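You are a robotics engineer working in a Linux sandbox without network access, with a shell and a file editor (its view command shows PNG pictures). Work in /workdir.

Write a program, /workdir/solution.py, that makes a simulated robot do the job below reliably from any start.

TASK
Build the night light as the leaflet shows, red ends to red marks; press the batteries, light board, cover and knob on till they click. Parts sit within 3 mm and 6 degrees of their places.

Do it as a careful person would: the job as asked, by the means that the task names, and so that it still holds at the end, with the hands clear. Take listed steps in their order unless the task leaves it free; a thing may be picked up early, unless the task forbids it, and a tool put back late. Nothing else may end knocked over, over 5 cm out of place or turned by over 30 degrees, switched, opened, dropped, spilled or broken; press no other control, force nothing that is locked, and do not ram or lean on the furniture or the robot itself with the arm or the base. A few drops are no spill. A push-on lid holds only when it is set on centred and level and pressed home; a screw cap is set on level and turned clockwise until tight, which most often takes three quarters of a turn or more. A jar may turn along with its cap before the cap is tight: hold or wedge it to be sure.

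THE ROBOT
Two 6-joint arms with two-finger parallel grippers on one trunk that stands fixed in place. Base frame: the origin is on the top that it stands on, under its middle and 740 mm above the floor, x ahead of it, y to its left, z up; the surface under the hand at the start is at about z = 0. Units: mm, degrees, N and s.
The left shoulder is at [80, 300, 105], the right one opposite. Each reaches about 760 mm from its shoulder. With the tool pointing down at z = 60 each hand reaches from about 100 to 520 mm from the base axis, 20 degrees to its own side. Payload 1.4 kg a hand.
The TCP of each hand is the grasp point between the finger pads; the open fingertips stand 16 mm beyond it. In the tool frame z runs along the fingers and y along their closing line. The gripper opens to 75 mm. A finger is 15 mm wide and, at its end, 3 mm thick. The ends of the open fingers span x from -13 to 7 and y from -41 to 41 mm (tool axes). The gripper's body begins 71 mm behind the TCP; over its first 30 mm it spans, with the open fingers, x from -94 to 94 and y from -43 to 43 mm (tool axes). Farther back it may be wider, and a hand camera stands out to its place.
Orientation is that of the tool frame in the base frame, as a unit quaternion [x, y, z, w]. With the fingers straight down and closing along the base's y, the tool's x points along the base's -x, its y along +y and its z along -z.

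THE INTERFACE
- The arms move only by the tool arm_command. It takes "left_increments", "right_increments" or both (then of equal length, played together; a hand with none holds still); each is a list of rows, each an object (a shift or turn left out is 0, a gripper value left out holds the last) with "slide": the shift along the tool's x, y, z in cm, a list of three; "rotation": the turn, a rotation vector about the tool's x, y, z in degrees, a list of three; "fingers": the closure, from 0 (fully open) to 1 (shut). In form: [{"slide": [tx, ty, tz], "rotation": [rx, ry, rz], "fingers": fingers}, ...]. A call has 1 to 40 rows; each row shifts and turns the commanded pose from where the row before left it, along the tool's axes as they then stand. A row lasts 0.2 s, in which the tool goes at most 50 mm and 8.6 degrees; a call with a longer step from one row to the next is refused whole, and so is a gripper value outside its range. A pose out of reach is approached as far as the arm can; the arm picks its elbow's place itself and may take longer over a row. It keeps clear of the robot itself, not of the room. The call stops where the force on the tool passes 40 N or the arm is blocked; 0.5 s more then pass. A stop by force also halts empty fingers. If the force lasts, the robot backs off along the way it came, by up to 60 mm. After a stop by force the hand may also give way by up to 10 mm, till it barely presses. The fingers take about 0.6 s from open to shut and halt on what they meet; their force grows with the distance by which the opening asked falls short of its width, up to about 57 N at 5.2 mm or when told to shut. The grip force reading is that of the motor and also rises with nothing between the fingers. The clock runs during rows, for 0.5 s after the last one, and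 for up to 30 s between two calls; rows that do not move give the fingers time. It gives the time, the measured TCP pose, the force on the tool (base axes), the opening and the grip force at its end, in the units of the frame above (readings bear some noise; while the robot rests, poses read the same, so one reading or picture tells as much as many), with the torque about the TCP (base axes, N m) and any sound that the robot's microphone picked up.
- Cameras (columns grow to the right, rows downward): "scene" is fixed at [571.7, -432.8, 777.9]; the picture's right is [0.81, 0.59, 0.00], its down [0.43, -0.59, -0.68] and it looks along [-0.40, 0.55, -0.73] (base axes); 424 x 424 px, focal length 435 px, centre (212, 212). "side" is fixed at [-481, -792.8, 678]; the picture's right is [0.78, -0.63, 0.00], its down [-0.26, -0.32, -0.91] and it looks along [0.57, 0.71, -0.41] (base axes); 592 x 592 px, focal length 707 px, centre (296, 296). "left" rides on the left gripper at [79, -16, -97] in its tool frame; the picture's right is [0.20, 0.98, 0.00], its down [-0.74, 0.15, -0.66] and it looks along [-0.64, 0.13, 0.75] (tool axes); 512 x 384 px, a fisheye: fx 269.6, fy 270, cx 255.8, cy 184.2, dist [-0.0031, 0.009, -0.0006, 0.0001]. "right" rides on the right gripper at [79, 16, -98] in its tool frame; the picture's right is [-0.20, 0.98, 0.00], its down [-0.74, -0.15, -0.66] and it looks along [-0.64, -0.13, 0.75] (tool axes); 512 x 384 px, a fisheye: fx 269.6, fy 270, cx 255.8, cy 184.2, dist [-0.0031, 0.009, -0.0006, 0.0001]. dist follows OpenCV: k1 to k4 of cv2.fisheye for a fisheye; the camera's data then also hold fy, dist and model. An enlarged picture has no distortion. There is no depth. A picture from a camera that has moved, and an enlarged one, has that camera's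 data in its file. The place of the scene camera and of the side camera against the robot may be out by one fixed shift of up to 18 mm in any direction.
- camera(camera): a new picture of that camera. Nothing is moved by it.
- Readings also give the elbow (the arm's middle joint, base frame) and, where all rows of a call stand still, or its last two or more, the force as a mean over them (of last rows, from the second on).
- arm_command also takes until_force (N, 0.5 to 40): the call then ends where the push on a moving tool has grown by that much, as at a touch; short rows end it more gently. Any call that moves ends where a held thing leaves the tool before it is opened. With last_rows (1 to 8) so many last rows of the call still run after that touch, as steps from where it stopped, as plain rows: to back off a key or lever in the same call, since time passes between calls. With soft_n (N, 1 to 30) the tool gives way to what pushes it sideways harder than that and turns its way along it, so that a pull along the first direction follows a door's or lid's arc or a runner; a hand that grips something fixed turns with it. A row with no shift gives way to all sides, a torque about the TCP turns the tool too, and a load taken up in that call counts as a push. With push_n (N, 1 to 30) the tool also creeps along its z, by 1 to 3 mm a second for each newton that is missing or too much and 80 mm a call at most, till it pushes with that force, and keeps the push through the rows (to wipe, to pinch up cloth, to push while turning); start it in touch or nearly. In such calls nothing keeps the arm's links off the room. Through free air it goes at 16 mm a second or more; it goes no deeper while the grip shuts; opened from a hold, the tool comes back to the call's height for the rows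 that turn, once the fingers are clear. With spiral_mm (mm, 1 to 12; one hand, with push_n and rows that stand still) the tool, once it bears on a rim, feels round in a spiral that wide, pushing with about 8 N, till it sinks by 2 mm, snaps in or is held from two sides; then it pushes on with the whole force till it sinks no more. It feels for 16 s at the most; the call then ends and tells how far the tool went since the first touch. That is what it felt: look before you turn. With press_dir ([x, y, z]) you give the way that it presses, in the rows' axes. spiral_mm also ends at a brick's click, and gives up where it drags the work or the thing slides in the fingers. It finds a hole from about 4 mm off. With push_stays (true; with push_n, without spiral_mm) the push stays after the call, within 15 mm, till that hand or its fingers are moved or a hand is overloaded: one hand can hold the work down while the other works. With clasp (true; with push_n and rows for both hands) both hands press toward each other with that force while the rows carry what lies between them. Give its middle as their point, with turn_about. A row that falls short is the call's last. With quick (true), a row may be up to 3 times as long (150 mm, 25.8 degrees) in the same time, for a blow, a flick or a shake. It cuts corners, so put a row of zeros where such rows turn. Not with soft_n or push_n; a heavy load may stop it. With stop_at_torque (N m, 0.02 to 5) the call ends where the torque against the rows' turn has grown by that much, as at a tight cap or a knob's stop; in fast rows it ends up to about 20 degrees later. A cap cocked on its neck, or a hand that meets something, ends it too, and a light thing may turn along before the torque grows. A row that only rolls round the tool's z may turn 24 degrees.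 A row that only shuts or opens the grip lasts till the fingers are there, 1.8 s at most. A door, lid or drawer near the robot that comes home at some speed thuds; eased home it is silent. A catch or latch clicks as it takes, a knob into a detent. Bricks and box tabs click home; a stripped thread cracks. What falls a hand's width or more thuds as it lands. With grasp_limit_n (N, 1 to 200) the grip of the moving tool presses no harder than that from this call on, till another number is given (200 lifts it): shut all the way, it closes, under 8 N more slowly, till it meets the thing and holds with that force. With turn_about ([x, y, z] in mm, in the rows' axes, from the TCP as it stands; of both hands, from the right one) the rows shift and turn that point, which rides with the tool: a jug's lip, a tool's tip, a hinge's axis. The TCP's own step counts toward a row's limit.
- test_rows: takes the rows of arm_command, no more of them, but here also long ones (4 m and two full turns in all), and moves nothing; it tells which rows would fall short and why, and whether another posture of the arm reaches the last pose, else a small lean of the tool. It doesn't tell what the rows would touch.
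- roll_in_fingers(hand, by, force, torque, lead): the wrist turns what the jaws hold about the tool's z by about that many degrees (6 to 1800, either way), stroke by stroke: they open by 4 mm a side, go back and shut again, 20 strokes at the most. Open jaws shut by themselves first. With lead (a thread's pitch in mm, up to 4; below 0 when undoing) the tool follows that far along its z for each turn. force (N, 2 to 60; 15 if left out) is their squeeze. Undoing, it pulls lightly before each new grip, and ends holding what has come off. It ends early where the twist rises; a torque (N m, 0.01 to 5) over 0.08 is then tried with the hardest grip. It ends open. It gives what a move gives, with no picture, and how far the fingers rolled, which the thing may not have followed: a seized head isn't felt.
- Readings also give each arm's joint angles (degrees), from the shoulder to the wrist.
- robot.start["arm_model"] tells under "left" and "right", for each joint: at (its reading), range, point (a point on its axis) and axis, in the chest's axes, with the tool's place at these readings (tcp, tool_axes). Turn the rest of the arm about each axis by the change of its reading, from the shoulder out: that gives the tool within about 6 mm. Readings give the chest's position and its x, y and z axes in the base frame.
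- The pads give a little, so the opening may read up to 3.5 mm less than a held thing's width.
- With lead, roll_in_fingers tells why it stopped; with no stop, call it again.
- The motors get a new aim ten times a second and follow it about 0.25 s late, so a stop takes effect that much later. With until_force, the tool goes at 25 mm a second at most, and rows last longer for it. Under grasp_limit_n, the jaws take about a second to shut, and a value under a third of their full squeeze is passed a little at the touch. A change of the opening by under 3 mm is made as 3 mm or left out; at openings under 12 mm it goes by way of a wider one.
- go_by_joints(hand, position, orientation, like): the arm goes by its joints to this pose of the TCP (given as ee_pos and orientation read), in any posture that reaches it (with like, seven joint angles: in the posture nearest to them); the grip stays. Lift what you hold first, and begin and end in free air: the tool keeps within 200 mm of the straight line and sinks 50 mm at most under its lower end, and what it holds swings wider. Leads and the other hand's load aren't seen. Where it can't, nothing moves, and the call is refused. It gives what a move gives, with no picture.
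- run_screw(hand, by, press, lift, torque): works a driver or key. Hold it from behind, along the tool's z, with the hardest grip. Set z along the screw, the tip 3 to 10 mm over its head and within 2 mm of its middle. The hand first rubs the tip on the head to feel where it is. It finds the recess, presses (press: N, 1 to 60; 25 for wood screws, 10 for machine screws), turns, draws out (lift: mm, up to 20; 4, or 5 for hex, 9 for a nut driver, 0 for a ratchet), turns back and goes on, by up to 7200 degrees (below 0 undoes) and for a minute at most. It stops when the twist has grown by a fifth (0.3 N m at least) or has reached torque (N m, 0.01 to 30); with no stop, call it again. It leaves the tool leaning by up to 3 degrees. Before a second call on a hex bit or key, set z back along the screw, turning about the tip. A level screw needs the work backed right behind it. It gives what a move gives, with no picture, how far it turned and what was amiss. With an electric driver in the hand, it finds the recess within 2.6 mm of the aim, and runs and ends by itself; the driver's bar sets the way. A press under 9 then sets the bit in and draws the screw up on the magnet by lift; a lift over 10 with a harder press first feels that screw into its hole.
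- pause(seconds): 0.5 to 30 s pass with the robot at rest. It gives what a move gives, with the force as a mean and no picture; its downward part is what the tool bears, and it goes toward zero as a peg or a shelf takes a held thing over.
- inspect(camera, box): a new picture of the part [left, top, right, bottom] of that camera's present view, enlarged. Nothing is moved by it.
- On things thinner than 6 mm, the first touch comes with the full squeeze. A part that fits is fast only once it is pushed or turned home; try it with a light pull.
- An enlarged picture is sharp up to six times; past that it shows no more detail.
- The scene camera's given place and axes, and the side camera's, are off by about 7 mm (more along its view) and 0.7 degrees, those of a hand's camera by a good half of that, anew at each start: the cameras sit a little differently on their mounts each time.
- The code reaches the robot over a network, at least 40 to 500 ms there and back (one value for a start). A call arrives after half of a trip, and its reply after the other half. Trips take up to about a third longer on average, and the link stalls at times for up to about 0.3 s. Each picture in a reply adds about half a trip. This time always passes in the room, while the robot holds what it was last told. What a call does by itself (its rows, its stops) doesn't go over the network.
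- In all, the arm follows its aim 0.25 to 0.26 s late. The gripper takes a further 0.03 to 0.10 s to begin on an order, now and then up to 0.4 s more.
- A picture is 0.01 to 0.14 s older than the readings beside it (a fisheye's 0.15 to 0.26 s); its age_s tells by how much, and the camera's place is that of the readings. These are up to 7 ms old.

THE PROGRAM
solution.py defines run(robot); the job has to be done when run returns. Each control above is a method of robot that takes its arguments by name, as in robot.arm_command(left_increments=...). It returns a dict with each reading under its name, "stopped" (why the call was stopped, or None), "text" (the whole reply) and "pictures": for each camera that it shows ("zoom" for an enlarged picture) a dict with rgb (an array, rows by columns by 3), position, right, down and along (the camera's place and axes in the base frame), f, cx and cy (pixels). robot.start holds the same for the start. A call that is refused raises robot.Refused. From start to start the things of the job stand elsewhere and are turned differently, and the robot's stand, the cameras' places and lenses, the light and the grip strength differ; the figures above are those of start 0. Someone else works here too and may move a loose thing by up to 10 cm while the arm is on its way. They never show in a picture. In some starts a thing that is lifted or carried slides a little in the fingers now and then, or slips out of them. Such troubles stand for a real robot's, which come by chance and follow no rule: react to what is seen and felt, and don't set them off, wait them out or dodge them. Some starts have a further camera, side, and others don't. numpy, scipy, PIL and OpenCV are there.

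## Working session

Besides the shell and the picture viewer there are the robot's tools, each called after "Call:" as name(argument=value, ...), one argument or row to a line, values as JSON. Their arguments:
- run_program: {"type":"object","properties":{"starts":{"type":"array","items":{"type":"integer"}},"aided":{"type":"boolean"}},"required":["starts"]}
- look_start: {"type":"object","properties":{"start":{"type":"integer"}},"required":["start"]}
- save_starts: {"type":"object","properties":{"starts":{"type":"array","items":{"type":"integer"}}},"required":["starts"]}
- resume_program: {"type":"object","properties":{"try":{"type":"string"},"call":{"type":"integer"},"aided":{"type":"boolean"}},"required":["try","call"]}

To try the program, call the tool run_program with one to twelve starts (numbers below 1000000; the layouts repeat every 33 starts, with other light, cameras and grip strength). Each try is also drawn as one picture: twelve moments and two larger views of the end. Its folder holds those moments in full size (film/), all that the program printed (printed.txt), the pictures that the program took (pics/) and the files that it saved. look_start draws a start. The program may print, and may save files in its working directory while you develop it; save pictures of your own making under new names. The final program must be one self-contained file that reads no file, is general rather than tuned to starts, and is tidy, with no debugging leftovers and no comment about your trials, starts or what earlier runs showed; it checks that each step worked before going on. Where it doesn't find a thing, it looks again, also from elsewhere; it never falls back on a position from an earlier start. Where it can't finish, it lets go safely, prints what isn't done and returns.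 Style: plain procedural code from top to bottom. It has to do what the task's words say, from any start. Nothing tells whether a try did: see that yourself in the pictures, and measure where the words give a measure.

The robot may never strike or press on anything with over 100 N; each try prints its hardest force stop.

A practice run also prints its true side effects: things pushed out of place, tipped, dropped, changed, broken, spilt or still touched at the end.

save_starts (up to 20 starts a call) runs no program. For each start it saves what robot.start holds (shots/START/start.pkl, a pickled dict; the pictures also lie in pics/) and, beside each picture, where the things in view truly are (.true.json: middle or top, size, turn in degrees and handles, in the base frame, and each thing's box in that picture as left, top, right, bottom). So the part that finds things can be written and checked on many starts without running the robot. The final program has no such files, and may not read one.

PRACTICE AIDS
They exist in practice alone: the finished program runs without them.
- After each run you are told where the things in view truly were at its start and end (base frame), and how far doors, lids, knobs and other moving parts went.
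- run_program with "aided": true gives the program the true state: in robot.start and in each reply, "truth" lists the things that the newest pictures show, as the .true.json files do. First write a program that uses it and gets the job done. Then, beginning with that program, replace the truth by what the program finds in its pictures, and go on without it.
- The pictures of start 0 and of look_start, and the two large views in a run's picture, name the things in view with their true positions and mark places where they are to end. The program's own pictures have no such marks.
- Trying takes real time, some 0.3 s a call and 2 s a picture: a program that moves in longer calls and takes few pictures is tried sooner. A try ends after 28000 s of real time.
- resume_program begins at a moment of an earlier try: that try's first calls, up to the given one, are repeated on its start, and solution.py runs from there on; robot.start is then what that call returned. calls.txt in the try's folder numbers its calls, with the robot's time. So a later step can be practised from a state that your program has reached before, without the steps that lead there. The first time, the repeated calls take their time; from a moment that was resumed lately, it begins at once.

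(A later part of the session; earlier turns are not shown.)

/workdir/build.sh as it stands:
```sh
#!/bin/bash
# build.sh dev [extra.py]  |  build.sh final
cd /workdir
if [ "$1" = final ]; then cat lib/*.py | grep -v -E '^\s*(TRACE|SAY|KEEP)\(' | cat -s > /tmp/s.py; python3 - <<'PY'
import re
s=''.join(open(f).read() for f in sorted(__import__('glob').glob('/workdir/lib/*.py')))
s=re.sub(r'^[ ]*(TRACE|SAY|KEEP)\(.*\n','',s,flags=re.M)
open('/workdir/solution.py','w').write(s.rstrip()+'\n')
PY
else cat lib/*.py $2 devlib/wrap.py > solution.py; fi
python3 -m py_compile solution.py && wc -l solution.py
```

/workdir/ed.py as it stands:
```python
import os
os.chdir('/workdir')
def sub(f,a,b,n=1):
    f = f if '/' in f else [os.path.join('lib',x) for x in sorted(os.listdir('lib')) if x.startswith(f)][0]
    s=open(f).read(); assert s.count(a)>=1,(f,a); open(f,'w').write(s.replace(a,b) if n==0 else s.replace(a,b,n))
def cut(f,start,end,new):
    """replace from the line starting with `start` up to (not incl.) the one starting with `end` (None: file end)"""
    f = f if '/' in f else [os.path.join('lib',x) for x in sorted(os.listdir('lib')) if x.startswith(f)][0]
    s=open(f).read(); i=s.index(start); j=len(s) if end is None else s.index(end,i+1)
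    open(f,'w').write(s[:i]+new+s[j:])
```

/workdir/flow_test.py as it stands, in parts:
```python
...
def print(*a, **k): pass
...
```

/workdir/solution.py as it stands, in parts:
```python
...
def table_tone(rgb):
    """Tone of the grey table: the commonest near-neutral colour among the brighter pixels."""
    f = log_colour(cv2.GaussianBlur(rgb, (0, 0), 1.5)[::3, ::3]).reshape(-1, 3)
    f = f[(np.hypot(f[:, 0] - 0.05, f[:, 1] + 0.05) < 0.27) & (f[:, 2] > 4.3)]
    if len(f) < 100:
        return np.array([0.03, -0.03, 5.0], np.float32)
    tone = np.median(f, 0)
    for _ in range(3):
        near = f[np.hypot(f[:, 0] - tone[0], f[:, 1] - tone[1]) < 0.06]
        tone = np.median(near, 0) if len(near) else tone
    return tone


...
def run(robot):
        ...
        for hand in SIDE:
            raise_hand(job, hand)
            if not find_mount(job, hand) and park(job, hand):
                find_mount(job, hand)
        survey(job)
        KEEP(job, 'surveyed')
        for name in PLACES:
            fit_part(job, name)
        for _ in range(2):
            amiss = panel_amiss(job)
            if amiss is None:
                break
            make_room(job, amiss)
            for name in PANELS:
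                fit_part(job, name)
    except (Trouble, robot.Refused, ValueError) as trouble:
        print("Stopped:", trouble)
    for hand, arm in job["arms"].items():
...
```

Call:
run_program(
  starts=[177,122,154,146,148,149,135,131,121,119,116,114],
  aided=true,
)

```text
start 177: the program ran to its end; ended at 685 s after 338 calls; force stops 0; side effects: none; picture: runs/068_start177/film.png
truly, at the start (base frame, mm): lamp base middle [230.0, -228.0, 27.0], turned -89.0 degrees; wave panel middle [180.0, -385.0, 31.0], turned -111.0 degrees; hill panel middle [223.0, -401.0, 43.0], turned -111.0 degrees; mountain panel middle [266.0, -418.0, 56.0], turned -111.0 degrees; sun panel middle [308.0, -434.0, 70.0], turned -111.0 degrees; battery middle [436.0, 64.0, 7.0], turned 3.0 degrees; battery middle [67.0, 82.0, 7.0], turned 39.0 degrees; light board middle [346.0, -260.0, 8.0], turned 55.0 degrees; slotted cover middle [182.0, -45.0, 22.0], turned -114.0 degrees; dimmer knob middle [301.0, -63.0, 9.0], turned -13.0 degrees; battery rest middle [260.0, 130.0, 7.0], turned 0.0 degrees; panel rack middle [245.0, -410.0, 10.0], turned -111.0 degrees
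truly, at the end (base frame, mm): lamp base middle [230.0, -228.0, 27.0], turned -89.0 degrees; wave panel middle [232.0, -229.0, 65.0], turned 90.0 degrees; hill panel middle [243.0, -228.0, 77.0], turned 91.0 degrees; mountain panel middle [254.0, -228.0, 90.0], turned 91.0 degrees; sun panel middle [265.0, -228.0, 104.0], turned 90.0 degrees; battery middle [201.0, -189.0, 27.0], turned -90.0 degrees; light board middle [249.0, -228.0, 24.0], turned -89.0 degrees; slotted cover middle [230.0, -228.0, 32.0], turned -89.0 degrees; dimmer knob middle [202.0, -229.0, 51.0], turned -100.0 degrees; panel rack middle [245.0, -410.0, 10.0], turned -111.0 degrees; battery rest middle [260.0, 130.0, 7.0], turned 0.0 degrees; leaflet middle [573.0, -257.0, 133.0], turned -77.0 degrees
forced loss of sun at call 302
The night light is built.
calls 338 cpu 57

start 122: the program ran to its end; ended at 734 s after 423 calls; force stops 0; side effects: none; picture: runs/068_start122/film.png
truly, at the start (base frame, mm): lamp base middle [207.0, -154.0, 27.0], turned -10.0 degrees; wave panel middle [309.0, -391.0, 31.0], turned -63.0 degrees; hill panel middle [350.0, -370.0, 43.0], turned -63.0 degrees; mountain panel middle [391.0, -349.0, 56.0], turned -63.0 degrees; sun panel middle [434.0, -327.0, 70.0], turned -63.0 degrees; battery middle [364.0, 337.0, 7.0], turned 123.0 degrees; battery middle [223.0, 109.0, 7.0], turned -19.0 degrees; light board middle [61.0, 113.0, 8.0], turned -139.0 degrees; slotted cover middle [206.0, 5.0, 22.0], turned -169.0 degrees; dimmer knob middle [418.0, -37.0, 9.0], turned -102.0 degrees; panel rack middle [371.0, -359.0, 10.0], turned -63.0 degrees; battery rest middle [260.0, 230.0, 7.0], turned 0.0 degrees; leaflet middle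 [598.0, -96.0, 133.0], turned -92.0 degrees
truly, at the end (base frame, mm): lamp base middle [206.0, -154.0, 27.0], turned -10.0 degrees; wave panel middle [206.0, -151.0, 65.0], turned -10.0 degrees; hill panel middle [208.0, -140.0, 77.0], turned -10.0 degrees; mountain panel middle [210.0, -130.0, 90.0], turned -10.0 degrees; sun panel middle [212.0, -119.0, 104.0], turned -10.0 degrees; battery middle [241.0, -188.0, 27.0], turned -10.0 degrees; battery middle [162.0, -174.0, 28.0], turned -10.0 degrees; light board middle [209.0, -135.0, 24.0], turned -10.0 degrees; slotted cover middle [206.0, -154.0, 32.0], turned -10.0 degrees; dimmer knob middle [201.0, -181.0, 51.0], turned 141.0 degrees; battery rest middle [260.0, 230.0, 7.0], turned 0.0 degrees; panel rack middle [370.0, -360.0, 10.0], turned -63.0 degrees
forced loss of mountain at call 335
The night light is built.
calls 423 cpu 76

start 154: the program ran to its end; ended at 796 s after 385 calls; force stops 0; side effects: none; picture: runs/068_start154/film.png
truly, at the start (base frame, mm): lamp base middle [312.0, -202.0, 27.0], turned 169.0 degrees; wave panel middle [130.0, -420.0, 31.0], turned -88.0 degrees; hill panel middle [176.0, -418.0, 43.0], turned -88.0 degrees; mountain panel middle [222.0, -417.0, 56.0], turned -88.0 degrees; sun panel middle [267.0, -416.0, 70.0], turned -88.0 degrees; battery middle [350.0, 60.0, 7.0], turned 152.0 degrees; battery middle [432.0, 32.0, 7.0], turned -14.0 degrees; light board middle [459.0, 156.0, 8.0], turned -159.0 degrees; slotted cover middle [206.0, 19.0, 22.0], turned -39.0 degrees; dimmer knob middle [30.0, 174.0, 9.0], turned -46.0 degrees; panel rack middle [199.0, -418.0, 10.0], turned -88.0 degrees; battery rest middle [260.0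, 230.0, 7.0], turned 0.0 degrees
truly, at the end (base frame, mm): lamp base middle [313.0, -199.0, 27.0], turned 171.0 degrees; wave panel middle [312.0, -202.0, 65.0], turned -9.0 degrees; hill panel middle [310.0, -213.0, 77.0], turned -9.0 degrees; mountain panel middle [309.0, -223.0, 90.0], turned -9.0 degrees; sun panel middle [307.0, -234.0, 104.0], turned -9.0 degrees; battery middle [357.0, -178.0, 27.0], turned 171.0 degrees; battery middle [278.0, -165.0, 27.0], turned 171.0 degrees; light board middle [310.0, -218.0, 24.0], turned 170.0 degrees; slotted cover middle [313.0, -199.0, 32.0], turned 171.0 degrees; dimmer knob middle [317.0, -171.0, 51.0], turned 169.0 degrees; battery rest middle [260.0, 230.0, 7.0], turned 0.0 degrees; panel rack middle [199.0, -418.0, 10.0], turned -88.0 degrees
Trying again: the mountain slipped out of the fingers
forced loss of sun at call 347
The night light is built.
calls 385 cpu 54

start 146: the program ran to its end; ended at 630 s after 356 calls; force stops 0; side effects: none; picture: runs/068_start146/film.png
truly, at the start (base frame, mm): lamp base middle [245.0, -170.0, 27.0], turned -74.0 degrees; wave panel middle [175.0, -419.0, 31.0], turned -88.0 degrees; hill panel middle [221.0, -417.0, 43.0], turned -88.0 degrees; mountain panel middle [267.0, -415.0, 56.0], turned -88.0 degrees; sun panel middle [311.0, -414.0, 70.0], turned -88.0 degrees; battery middle [319.0, 88.0, 7.0], turned -31.0 degrees; battery middle [239.0, 136.0, 7.0], turned 61.0 degrees; light board middle [397.0, -80.0, 8.0], turned 89.0 degrees; slotted cover middle [132.0, 49.0, 22.0], turned -85.0 degrees; dimmer knob middle [406.0, 218.0, 9.0], turned -169.0 degrees; battery rest middle [260.0, 230.0, 7.0], turned 0.0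 degrees; panel rack middle [244.0, -416.0, 10.0], turned -88.0 degrees
truly, at the end (base frame, mm): lamp base middle [247.0, -170.0, 27.0], turned -74.0 degrees; wave panel middle [249.0, -169.0, 65.0], turned -74.0 degrees; hill panel middle [259.0, -166.0, 77.0], turned -75.0 degrees; mountain panel middle [270.0, -163.0, 90.0], turned 106.0 degrees; sun panel middle [281.0, -161.0, 104.0], turned 106.0 degrees; battery middle [209.0, -139.0, 27.0], turned -74.0 degrees; battery middle [230.0, -216.0, 27.0], turned -74.0 degrees; light board middle [265.0, -165.0, 24.0], turned -75.0 degrees; slotted cover middle [247.0, -170.0, 32.0], turned -74.0 degrees; dimmer knob middle [220.0, -178.0, 51.0], turned -57.0 degrees; panel rack middle [245.0, -416.0, 10.0], turned -88.0 degrees; battery rest middle [260.0, 230.0, 7.0], turned 0.0 degrees; leaflet middle [601.0, -266.0, 133.0], turned -95.0 degrees
forced loss of sun at call 316
The night light is built.
calls 356 cpu 54

start 148: the program ran to its end; ended at 914 s after 486 calls; force stops 0; side effects: none; picture: runs/068_start148/film.png
truly, at the start (base frame, mm): lamp base middle [214.0, 67.0, 27.0], turned -15.0 degrees; wave panel middle [224.0, -181.0, 31.0], turned -106.0 degrees; hill panel middle [268.0, -194.0, 43.0], turned -106.0 degrees; mountain panel middle [313.0, -207.0, 56.0], turned -106.0 degrees; sun panel middle [355.0, -219.0, 70.0], turned -106.0 degrees; battery middle [352.0, 205.0, 7.0], turned -56.0 degrees; battery middle [259.0, 328.0, 7.0], turned -172.0 degrees; light board middle [380.0, 90.0, 8.0], turned 161.0 degrees; slotted cover middle [233.0, 239.0, 22.0], turned -9.0 degrees; dimmer knob middle [306.0, 509.0, 9.0], turned -142.0 degrees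; panel rack middle [290.0, -200.0, 10.0], turned -106.0 degrees; battery rest middle [260.0, 430.0, 7.0], turned 0.0 degrees; leaflet middle [590.0, -26.0, 133.0], turned -95.0 degrees
truly, at the end (base frame, mm): lamp base middle [214.0, 68.0, 27.0], turned -14.0 degrees; wave panel middle [215.0, 70.0, 65.0], turned 166.0 degrees; hill panel middle [218.0, 81.0, 77.0], turned -14.0 degrees; mountain panel middle [220.0, 92.0, 90.0], turned -14.0 degrees; sun panel middle [223.0, 103.0, 104.0], turned -14.0 degrees; battery middle [168.0, 51.0, 27.0], turned -15.0 degrees; slotted cover middle [214.0, 68.0, 32.0], turned -14.0 degrees; dimmer knob middle [207.0, 41.0, 51.0], turned -157.0 degrees; panel rack middle [291.0, -200.0, 10.0], turned -106.0 degrees; battery rest middle [260.0, 430.0, 7.0], turned 0.0 degrees
Trying again: the second battery is not where it was
forced loss of mountain at call 363
Trying again: the sun leans
The night light is built.
calls 486 cpu 86

start 149: the program ran to its end; ended at 921 s after 519 calls; force stops 0; side effects: none; picture: runs/068_start149/film.png
truly, at the start (base frame, mm): lamp base middle [348.0, -186.0, 27.0], turned -77.0 degrees; wave panel middle [188.0, -426.0, 31.0], turned -81.0 degrees; hill panel middle [233.0, -419.0, 43.0], turned -81.0 degrees; mountain panel middle [279.0, -412.0, 56.0], turned -81.0 degrees; sun panel middle [323.0, -405.0, 70.0], turned -81.0 degrees; battery middle [455.0, 208.0, 7.0], turned -147.0 degrees; battery middle [222.0, 337.0, 7.0], turned -121.0 degrees; light board middle [308.0, 33.0, 8.0], turned -1.0 degrees; slotted cover middle [160.0, -14.0, 22.0], turned 152.0 degrees; dimmer knob middle [367.0, 241.0, 9.0], turned 145.0 degrees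; battery rest middle [260.0, 230.0, 7.0], turned 0.0 degrees; panel rack middle [256.0, -415.0, 10.0], turned -81.0 degrees; leaflet middle [578.0, -92.0, 133.0], turned -93.0 degrees
truly, at the end (base frame, mm): lamp base middle [349.0, -187.0, 27.0], turned -77.0 degrees; wave panel middle [351.0, -186.0, 65.0], turned -77.0 degrees; hill panel middle [362.0, -184.0, 77.0], turned 103.0 degrees; mountain panel middle [373.0, -182.0, 90.0], turned 103.0 degrees; sun panel middle [384.0, -179.0, 104.0], turned -77.0 degrees; battery middle [330.0, -232.0, 27.0], turned -77.0 degrees; light board middle [367.0, -182.0, 24.0], turned -77.0 degrees; slotted cover middle [349.0, -187.0, 32.0], turned -77.0 degrees; dimmer knob middle [321.0, -193.0, 51.0], turned 68.0 degrees; battery rest middle [260.0, 230.0, 7.0], turned 0.0 degrees; panel rack middle [253.0, -416.0, 10.0], turned -80.0 degrees
Trying again: the first battery has moved
Trying again: the second battery is not where it was
Trying again: the base has moved
forced loss of hill at call 372
The night light is built.
calls 519 cpu 72

start 135: the program ran to its end; ended at 753 s after 412 calls; force stops 0; side effects: none; picture: runs/068_start135/film.png
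truly, at the start (base frame, mm): lamp base middle [412.0, 189.0, 27.0], turned 9.0 degrees; wave panel middle [287.0, 61.0, 31.0], turned -162.0 degrees; hill panel middle [301.0, 17.0, 43.0], turned -162.0 degrees; mountain panel middle [315.0, -27.0, 56.0], turned -162.0 degrees; sun panel middle [329.0, -69.0, 70.0], turned -162.0 degrees; battery middle [601.0, 183.0, 7.0], turned 143.0 degrees; battery middle [550.0, 279.0, 7.0], turned 135.0 degrees; light board middle [634.0, 335.0, 8.0], turned 26.0 degrees; slotted cover middle [357.0, 453.0, 22.0], turned -120.0 degrees; dimmer knob middle [499.0, 428.0, 9.0], turned 28.0 degrees; battery rest middle [629.0, 474.0, 7.0], turned -45.0 degrees; panel rack middle [308.0, -5.0, 10.0], turned -162.0 degrees; leaflet middle [535.0, -118.0, 133.0], turned -145.0 degrees
truly, at the end (base frame, mm): lamp base middle [410.0, 190.0, 27.0], turned 9.0 degrees; wave panel middle [410.0, 192.0, 65.0], turned -171.0 degrees; hill panel middle [408.0, 203.0, 77.0], turned -171.0 degrees; mountain panel middle [406.0, 214.0, 90.0], turned -171.0 degrees; sun panel middle [404.0, 224.0, 104.0], turned -171.0 degrees; battery middle [454.0, 168.0, 28.0], turned 9.0 degrees; battery middle [375.0, 155.0, 27.0], turned 9.0 degrees; light board middle [407.0, 208.0, 24.0], turned 9.0 degrees; slotted cover middle [410.0, 190.0, 32.0], turned 9.0 degrees; dimmer knob middle [415.0, 162.0, 51.0], turned 36.0 degrees; leaflet middle [535.0, -118.0, 133.0], turned -145.0 degrees; panel rack middle [308.0, -5.0, 10.0], turned -163.0 degrees
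forced loss of sun at call 373
The night light is built.
calls 412 cpu 62

start 131: the program ran to its end; ended at 752 s after 402 calls; force stops 0; side effects: none; picture: runs/068_start131/film.png
truly, at the start (base frame, mm): lamp base middle [267.0, -30.0, 27.0], turned -81.0 degrees; wave panel middle [156.0, -221.0, 31.0], turned -76.0 degrees; hill panel middle [201.0, -210.0, 43.0], turned -76.0 degrees; mountain panel middle [246.0, -199.0, 56.0], turned -76.0 degrees; sun panel middle [289.0, -188.0, 70.0], turned -76.0 degrees; battery middle [185.0, 454.0, 7.0], turned -86.0 degrees; battery middle [370.0, 276.0, 7.0], turned 27.0 degrees; light board middle [353.0, 124.0, 8.0], turned -77.0 degrees; slotted cover middle [224.0, 250.0, 22.0], turned -94.0 degrees; dimmer knob middle [394.0, 502.0, 9.0], turned -78.0 degrees; battery rest middle [260.0, 430.0, 7.0], turned 0.0 degrees; panel rack middle [223.0, -205.0, 10.0], turned -76.0 degrees; leaflet middle [582.0, -69.0, 133.0], turned -107.0 degrees
truly, at the end (base frame, mm): lamp base middle [266.0, -30.0, 27.0], turned -81.0 degrees; wave panel middle [269.0, -30.0, 65.0], turned -81.0 degrees; hill panel middle [280.0, -29.0, 77.0], turned -80.0 degrees; mountain panel middle [290.0, -27.0, 90.0], turned -81.0 degrees; sun panel middle [301.0, -25.0, 104.0], turned -81.0 degrees; battery middle [245.0, -74.0, 27.0], turned -81.0 degrees; battery middle [232.0, 5.0, 27.0], turned -81.0 degrees; light board middle [285.0, -27.0, 24.0], turned -81.0 degrees; slotted cover middle [266.0, -30.0, 32.0], turned -81.0 degrees; dimmer knob middle [239.0, -35.0, 51.0], turned 171.0 degrees; panel rack middle [225.0, -205.0, 10.0], turned -76.0 degrees; battery rest middle [260.0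, 430.0, 7.0], turned 0.0 degrees
Trying again: the second battery is not where it was
forced loss of sun at call 359
The night light is built.
calls 402 cpu 66

start 121: the program ran to its end; ended at 785 s after 382 calls; force stops 0; side effects: none; picture: runs/068_start121/film.png
truly, at the start (base frame, mm): lamp base middle [312.0, -202.0, 27.0], turned 169.0 degrees; wave panel middle [130.0, -420.0, 31.0], turned -88.0 degrees; hill panel middle [176.0, -418.0, 43.0], turned -88.0 degrees; mountain panel middle [222.0, -417.0, 56.0], turned -88.0 degrees; sun panel middle [267.0, -416.0, 70.0], turned -88.0 degrees; battery middle [350.0, 60.0, 7.0], turned 152.0 degrees; battery middle [432.0, 32.0, 7.0], turned -14.0 degrees; light board middle [459.0, 156.0, 8.0], turned -159.0 degrees; slotted cover middle [206.0, 19.0, 22.0], turned -39.0 degrees; dimmer knob middle [30.0, 174.0, 9.0], turned -46.0 degrees; panel rack middle [199.0, -418.0, 10.0], turned -88.0 degrees; battery rest middle [260.0, 230.0, 7.0], turned 0.0 degrees
truly, at the end (base frame, mm): lamp base middle [313.0, -201.0, 27.0], turned 169.0 degrees; wave panel middle [313.0, -204.0, 65.0], turned -11.0 degrees; hill panel middle [310.0, -215.0, 77.0], turned -11.0 degrees; mountain panel middle [308.0, -226.0, 90.0], turned -11.0 degrees; sun panel middle [306.0, -236.0, 104.0], turned -11.0 degrees; battery middle [279.0, -166.0, 27.0], turned 169.0 degrees; battery middle [357.0, -181.0, 28.0], turned 169.0 degrees; light board middle [309.0, -220.0, 24.0], turned 169.0 degrees; slotted cover middle [313.0, -201.0, 32.0], turned 169.0 degrees; dimmer knob middle [318.0, -174.0, 51.0], turned 167.0 degrees; battery rest middle [260.0, 230.0, 7.0], turned 0.0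 degrees; panel rack middle [199.0, -418.0, 10.0], turned -89.0 degrees
forced loss of sun at call 342
The night light is built.
calls 382 cpu 59

start 119: the program ran to its end; ended at 710 s after 365 calls; force stops 0; side effects: none; picture: runs/068_start119/film.png
truly, at the start (base frame, mm): lamp base middle [217.0, -178.0, 27.0], turned -60.0 degrees; wave panel middle [202.0, -355.0, 31.0], turned -110.0 degrees; hill panel middle [245.0, -371.0, 43.0], turned -110.0 degrees; mountain panel middle [288.0, -387.0, 56.0], turned -110.0 degrees; sun panel middle [330.0, -402.0, 70.0], turned -110.0 degrees; battery middle [112.0, 176.0, 7.0], turned -152.0 degrees; battery middle [239.0, 342.0, 7.0], turned 40.0 degrees; light board middle [509.0, 108.0, 8.0], turned -121.0 degrees; slotted cover middle [175.0, 29.0, 22.0], turned 10.0 degrees; dimmer knob middle [346.0, 114.0, 9.0], turned 62.0 degrees; battery rest middle [260.0, 230.0, 7.0], turned 0.0 degrees; panel rack middle [266.0, -379.0, 10.0], turned -110.0 degrees
truly, at the end (base frame, mm): lamp base middle [216.0, -176.0, 27.0], turned -59.0 degrees; wave panel middle [218.0, -175.0, 65.0], turned 121.0 degrees; hill panel middle [228.0, -169.0, 77.0], turned 121.0 degrees; mountain panel middle [237.0, -163.0, 90.0], turned 121.0 degrees; sun panel middle [247.0, -158.0, 104.0], turned -59.0 degrees; battery middle [172.0, -156.0, 28.0], turned -59.0 degrees; battery middle [213.0, -225.0, 28.0], turned -59.0 degrees; light board middle [233.0, -166.0, 24.0], turned -59.0 degrees; slotted cover middle [216.0, -176.0, 32.0], turned -59.0 degrees; dimmer knob middle [192.0, -190.0, 51.0], turned -176.0 degrees; battery rest middle [260.0, 230.0, 7.0], turned 0.0 degrees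; panel rack middle [266.0, -379.0, 10.0], turned -110.0 degrees; leaflet middle [552.0, -209.0, 133.0], turned -94.0 degrees
Trying again: the base has moved
Trying again: the knob is not where it was
forced loss of sun at call 322
The night light is built.
calls 365 cpu 51

start 116: the program ran to its end; ended at 763 s after 421 calls; force stops 0; side effects: none; picture: runs/068_start116/film.png
truly, at the start (base frame, mm): lamp base middle [348.0, -186.0, 27.0], turned -77.0 degrees; wave panel middle [188.0, -426.0, 31.0], turned -81.0 degrees; hill panel middle [233.0, -419.0, 43.0], turned -81.0 degrees; mountain panel middle [279.0, -412.0, 56.0], turned -81.0 degrees; sun panel middle [323.0, -405.0, 70.0], turned -81.0 degrees; battery middle [455.0, 208.0, 7.0], turned -147.0 degrees; battery middle [222.0, 337.0, 7.0], turned -121.0 degrees; light board middle [308.0, 33.0, 8.0], turned -1.0 degrees; slotted cover middle [160.0, -14.0, 22.0], turned 152.0 degrees; dimmer knob middle [367.0, 241.0, 9.0], turned 145.0 degrees; battery rest middle [260.0, 230.0, 7.0], turned 0.0 degrees; panel rack middle [256.0, -415.0, 10.0], turned -81.0 degrees; leaflet middle [578.0, -92.0, 133.0], turned -93.0 degrees
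truly, at the end (base frame, mm): lamp base middle [349.0, -186.0, 27.0], turned -77.0 degrees; wave panel middle [351.0, -185.0, 65.0], turned -77.0 degrees; hill panel middle [362.0, -183.0, 77.0], turned -77.0 degrees; mountain panel middle [373.0, -181.0, 90.0], turned 103.0 degrees; sun panel middle [384.0, -178.0, 104.0], turned -77.0 degrees; battery middle [330.0, -231.0, 27.0], turned -76.0 degrees; battery middle [313.0, -153.0, 28.0], turned -77.0 degrees; light board middle [367.0, -182.0, 24.0], turned -77.0 degrees; slotted cover middle [349.0, -186.0, 32.0], turned -77.0 degrees; dimmer knob middle [322.0, -192.0, 51.0], turned 69.0 degrees; battery rest middle [260.0, 230.0, 7.0], turned 0.0 degrees; panel rack middle [256.0, -415.0, 10.0], turned -81.0 degrees
forced loss of sun at call 370
The night light is built.
calls 421 cpu 60

start 114: the program ran to its end; ended at 793 s after 427 calls; force stops 0; side effects: none; picture: runs/068_start114/film.png
truly, at the start (base frame, mm): lamp base middle [438.0, 168.0, 27.0], turned 120.0 degrees; wave panel middle [189.0, 1.0, 31.0], turned -110.0 degrees; hill panel middle [232.0, -14.0, 43.0], turned -110.0 degrees; mountain panel middle [275.0, -30.0, 56.0], turned -110.0 degrees; sun panel middle [317.0, -45.0, 70.0], turned -110.0 degrees; battery middle [721.0, 329.0, 7.0], turned -170.0 degrees; battery middle [529.0, 324.0, 7.0], turned 156.0 degrees; light board middle [646.0, 245.0, 8.0], turned 105.0 degrees; slotted cover middle [393.0, 430.0, 22.0], turned -63.0 degrees; dimmer knob middle [510.0, 278.0, 9.0], turned 151.0 degrees; panel rack middle [254.0, -22.0, 10.0], turned -110.0 degrees; leaflet middle [549.0, -101.0, 133.0], turned -136.0 degrees; battery rest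 middle [629.0, 474.0, 7.0], turned -45.0 degrees
truly, at the end (base frame, mm): lamp base middle [437.0, 168.0, 27.0], turned 121.0 degrees; wave panel middle [435.0, 167.0, 65.0], turned -60.0 degrees; hill panel middle [426.0, 162.0, 77.0], turned -59.0 degrees; mountain panel middle [417.0, 156.0, 90.0], turned -60.0 degrees; sun panel middle [407.0, 150.0, 104.0], turned -59.0 degrees; battery middle [441.0, 217.0, 27.0], turned 120.0 degrees; battery middle [482.0, 148.0, 27.0], turned 120.0 degrees; light board middle [421.0, 159.0, 24.0], turned 121.0 degrees; slotted cover middle [437.0, 168.0, 32.0], turned 120.0 degrees; dimmer knob middle [461.0, 183.0, 51.0], turned -45.0 degrees; panel rack middle [250.0, -21.0, 10.0], turned -110.0 degrees
Trying again: the board is not where it was
forced loss of mountain at call 333
The night light is built.
calls 427 cpu 53
```

```bash
cd /workdir; for s in 177 122 149 148; do echo "== $s"; sed -n '/===== forced/,$p' runs/068_start$s/said.txt | grep -E 'found|=====|closed|try|SETBACK|unsettled' | cut -c1-150 | head -24; done; echo; grep -h unsettled runs/068_*/said.txt | python3 -c "
import sys,re,numpy as np
v=[np.linalg.norm([float(x) for x in re.findall(r'-?\d+\.\d*',l.split('unsettled')[1])][:3]) for l in sys.stdin]; print(len(v),np.percentile(v,[50,90,99,100]).round(1))"; grep -h closed runs/068_*/said.txt | python3 -c "
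import sys,re,numpy as np
v=[np.linalg.norm([float(x) for x in re.findall(r'-?\d+\.\d*',l.split('[')[2])][:3]) for l in sys.stdin]; print('closed',len(v),np.percentile(v,[50,90,99,100]).round(1))"
```

```text
== 177
[302 617s] ===== forced sun
[305 624s]   #84 found 0.38 True sun share 0.89 n 39 odd 0 moved [ 0.4  3.1 -1.   1.1 -0.3 -1.6]
[307 632s] ===== sun right score 117 True out [0. 0. 1.] pitch 20
[313 646s] closed sun 3.2 [ 0.2  0.6  0.8 -0.1 -0.1 -0.3]
[321 657s] try sun cover (0, 0) 1
== 122
[335 590s] ===== forced mountain
[338 597s]   #96 found 0.55 True mountain share 1.00 n 49 odd 0 moved [-0.4  1.  -0.6  0.3 -0.7  0.9]
[340 603s] ===== sun right score 130 True out [0. 0. 1.] pitch 15
[344 613s] closed sun 3.1 [ 1.1 -0.3  0.4  0.1  0.2  0.2]
[356 629s] try sun rack (0, 0) 1
[366 646s] ===== mountain right score 141 True out [0. 0. 1.] pitch 10
[372 658s]     unsettled [-1.   0.9 -1.3 -0.3  0.1  0.3]
[373 659s] closed mountain 3.4 [-0.4  0.4 -1.3  0.  -0.2 -0.1]
[381 668s] try mountain cover (0, 0) 1
[390 680s] ===== sun right score 129 True out [0. 0. 1.] pitch 15
[394 691s] closed sun 3.1 [-0.4  0.7  0.1  0.4  0.1  0.2]
[406 709s]     unsettled [-0.1 -0.5  0.4  0.1 -0.  -0.1]
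[406 709s] try sun cover (0, 0) 1
== 149
[372 663s] ===== forced hill
[375 668s]   #102 found 0.41 True hill share 1.00 n 71 odd 0 moved [-0.3 -0.9 -0.5 -0.9  0.2 -0.2]
[377 675s] ===== sun right score 81 True out [0. 0. 1.] pitch 20
[381 684s] closed sun 3.2 [ 0.5 -0.7  0.9  0.1  0.1  0. ]
[394 706s]     unsettled [ 0.5 -0.9 -0.4  0.2  0.1 -0.1]
[394 706s] try sun rack (0, 0) 1
[403 719s] ===== mountain right score 95 True out [0. 0. 1.] pitch 0
[410 734s] closed mountain 3.1 [-0.5  0.1 -0.2  0.   0.1  0. ]
[417 747s] try mountain rack (0, 0) 1
[426 760s] ===== hill right score 129 True out [0. 0. 1.] pitch 10
[432 771s] closed hill 3.1 [ 0.2  0.2 -0.1 -0.1 -0.1  0.1]
[442 789s] try hill cover (0, 0) 0
[451 802s] ===== mountain right score 95 True out [0. 0. 1.] pitch 0
[457 813s] closed mountain 3.3 [-0.5 -0.5 -0.5  0.3  0.  -0.1]
[472 837s]     unsettled [-0.8 -0.8  0.5  0.2 -0.  -0.1]
[472 837s] try mountain cover (0, 0) 0
[481 850s] ===== sun right score 76 True out [0. 0. 1.] pitch 25
[488 866s] closed sun 3.2 [ 0.5 -0.7 -0.6  0.  -0.1  0. ]
[500 888s] try sun cover (0, 0) 1
== 148
[363 697s] ===== forced mountain
[369 709s]   #102 found 0.37 True mountain share 0.85 n 63 odd 0 moved [ 0.3 -0.1  0.7  0.  -0.4 -0.2]
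[371 715s] ===== sun left score 94 True out [0. 0. 1.] pitch 55
[376 727s] closed sun 3.4 [ 0.5  0.5  0.3 -0.3  0.1 -0.3]
[393 754s] try sun rack (0, 0) 1
[402 769s] ===== mountain left score 144 True out [0. 0. 1.] pitch 5
[406 780s] closed mountain 3.3 [-0.7  0.3 -1.4 -0.  -0.2 -0.1]
[418 796s]     unsettled [-0.5 -0.6 -0.2  0.2 -0.1  0.2]
[418 796s] try mountain cover (0, 0) 1
[427 810s] ===== sun left score 94 True out [0. 0. 1.] pitch 55
[437 832s]     unsettled [-3.5  1.6 -2.9 -0.1 -0.3  0.2]
[438 833s] closed sun 3.3 [ 3.1  0.6  1.2  0.1  0.  -0.1]
[448 852s] try sun cover (0, 0) 0
[464 872s] ===== sun left score 138 True out [0. 0. 1.] pitch 15
[468 885s] closed sun 3.3 [-0.3 -0.1  0.2  0.1  0.1  0. ]
[476 895s] try sun cover (0, 0) 1

79 [1.1 2.3 5.5 7.9]
closed 149 [0.9 1.8 3.3 4.1]
```

```bash
cd /workdir && cat > t.py <<'EOF'
from ed import *
sub('90','''        for _ in range(2):
            amiss''','''        for _ in range(3):
            amiss''')
EOF
python3 t.py; ./build.sh final && python3 lint.py; cp solution.py /tmp/final_069.py; md5sum solution.py; diff /tmp/final_055.py solution.py
```

```text
2322 solution.py
unused def run
no docstring: ['shift', 'turn', 'pose', 'inv', 'apply', 'length', 'ramp', 'box', 'base_solids', 'cover_solids', 'board_solids', 'battery_solids', 'knob_solids', 'slab', 'panel_solids', 'rack_solids', 'rest_solids', 'leaflet_solids', 'log_colour', 'inside', 'sample', 'colour_map', 'arm_errors', 'tool_pose', 'camera_pose', 'held_pose', 'thing_pose', 'forget', 'place_of', 'at_place', 'read_pose', 'set_fingers', 'place_leaflet', 'nearer_hand', 'joints_for', 'from_arms', 'run']
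long: []
once: ['table', 'down', 'along', 'position', 'map', 'edge', 't', 'w', 'b', 'g', 'p', 'o', 'oddness', 'heard', 'snap', 'click', 'pop', 'slide', 'rotation', 'fingers', 'text', 'zoom', 'scene', 'side', ' has moved', ' was to go', ' was not found', ' leans', ' arm is blocked']
[]
blank runs Counter({2: 191, 1: 61})
db2b75a3119d6bfc9c169980aac504a5  solution.py
1076,1077c1076,1080
<     """Steer by the readings until a point of the tool is where it is at the true pose goal."""
<     for _ in range(tries):
---
>     """Steer by the readings until a point of the tool is where it is at the true pose goal.
> 
>     An arm with a nearly straight elbow lands less surely, so it has further tries to come at least close."""
>     stretched = job["arms"][hand]["q"][2] < 55
>     for allowed in [within] * tries + [max(within, 2.0)] * (4 if stretched else 0):
1079,1080c1082,1083
<         if length(miss[:3]) < within and length(miss[3:]) < 0.8:
<             return True
---
>         if length(miss[:3]) < allowed and length(miss[3:]) < 0.8:
>             return
1082d1084
<     return False
1501,1504c1503,1510
<     """Find a fallen part in a hand's picture, and make sure of its pose from elsewhere."""
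<     ends = np.eye(4), shift(z=17) @ turn(X, 180) if name == "knob" else turn(Z, 180)
<     guesses = [T @ end for T in spot_fallen(job, hand, pic, name) for end in ends]
<     if guesses and make_out(job, hand, name, guesses, True):
---
>     """Find a fallen part in a hand's picture, and make sure of its pose from elsewhere.
> 
>     A panel that was last seen at one of its slots may stand there, mostly hidden by the others."""
>     ends, known = (np.eye(4), shift(z=17) @ turn(X, 180) if name == "knob" else turn(Z, 180)), thing_poses(job)
>     slots = [known[holder] @ place for holder, place in (PLACES[name], RACKED[name]) if holder in known] if name in PANELS else []
>     standing = [T for T in slots if length(T[:3, 3] - job["last seen"][name]) < 50]
>     fallen = [T @ end for T in spot_fallen(job, hand, pic, name) for end in ends]
>     if any(guesses and make_out(job, hand, name, guesses, True) for guesses in (standing, fallen)):
2299c2305
<         for _ in range(2):
---
>         for _ in range(3):
```

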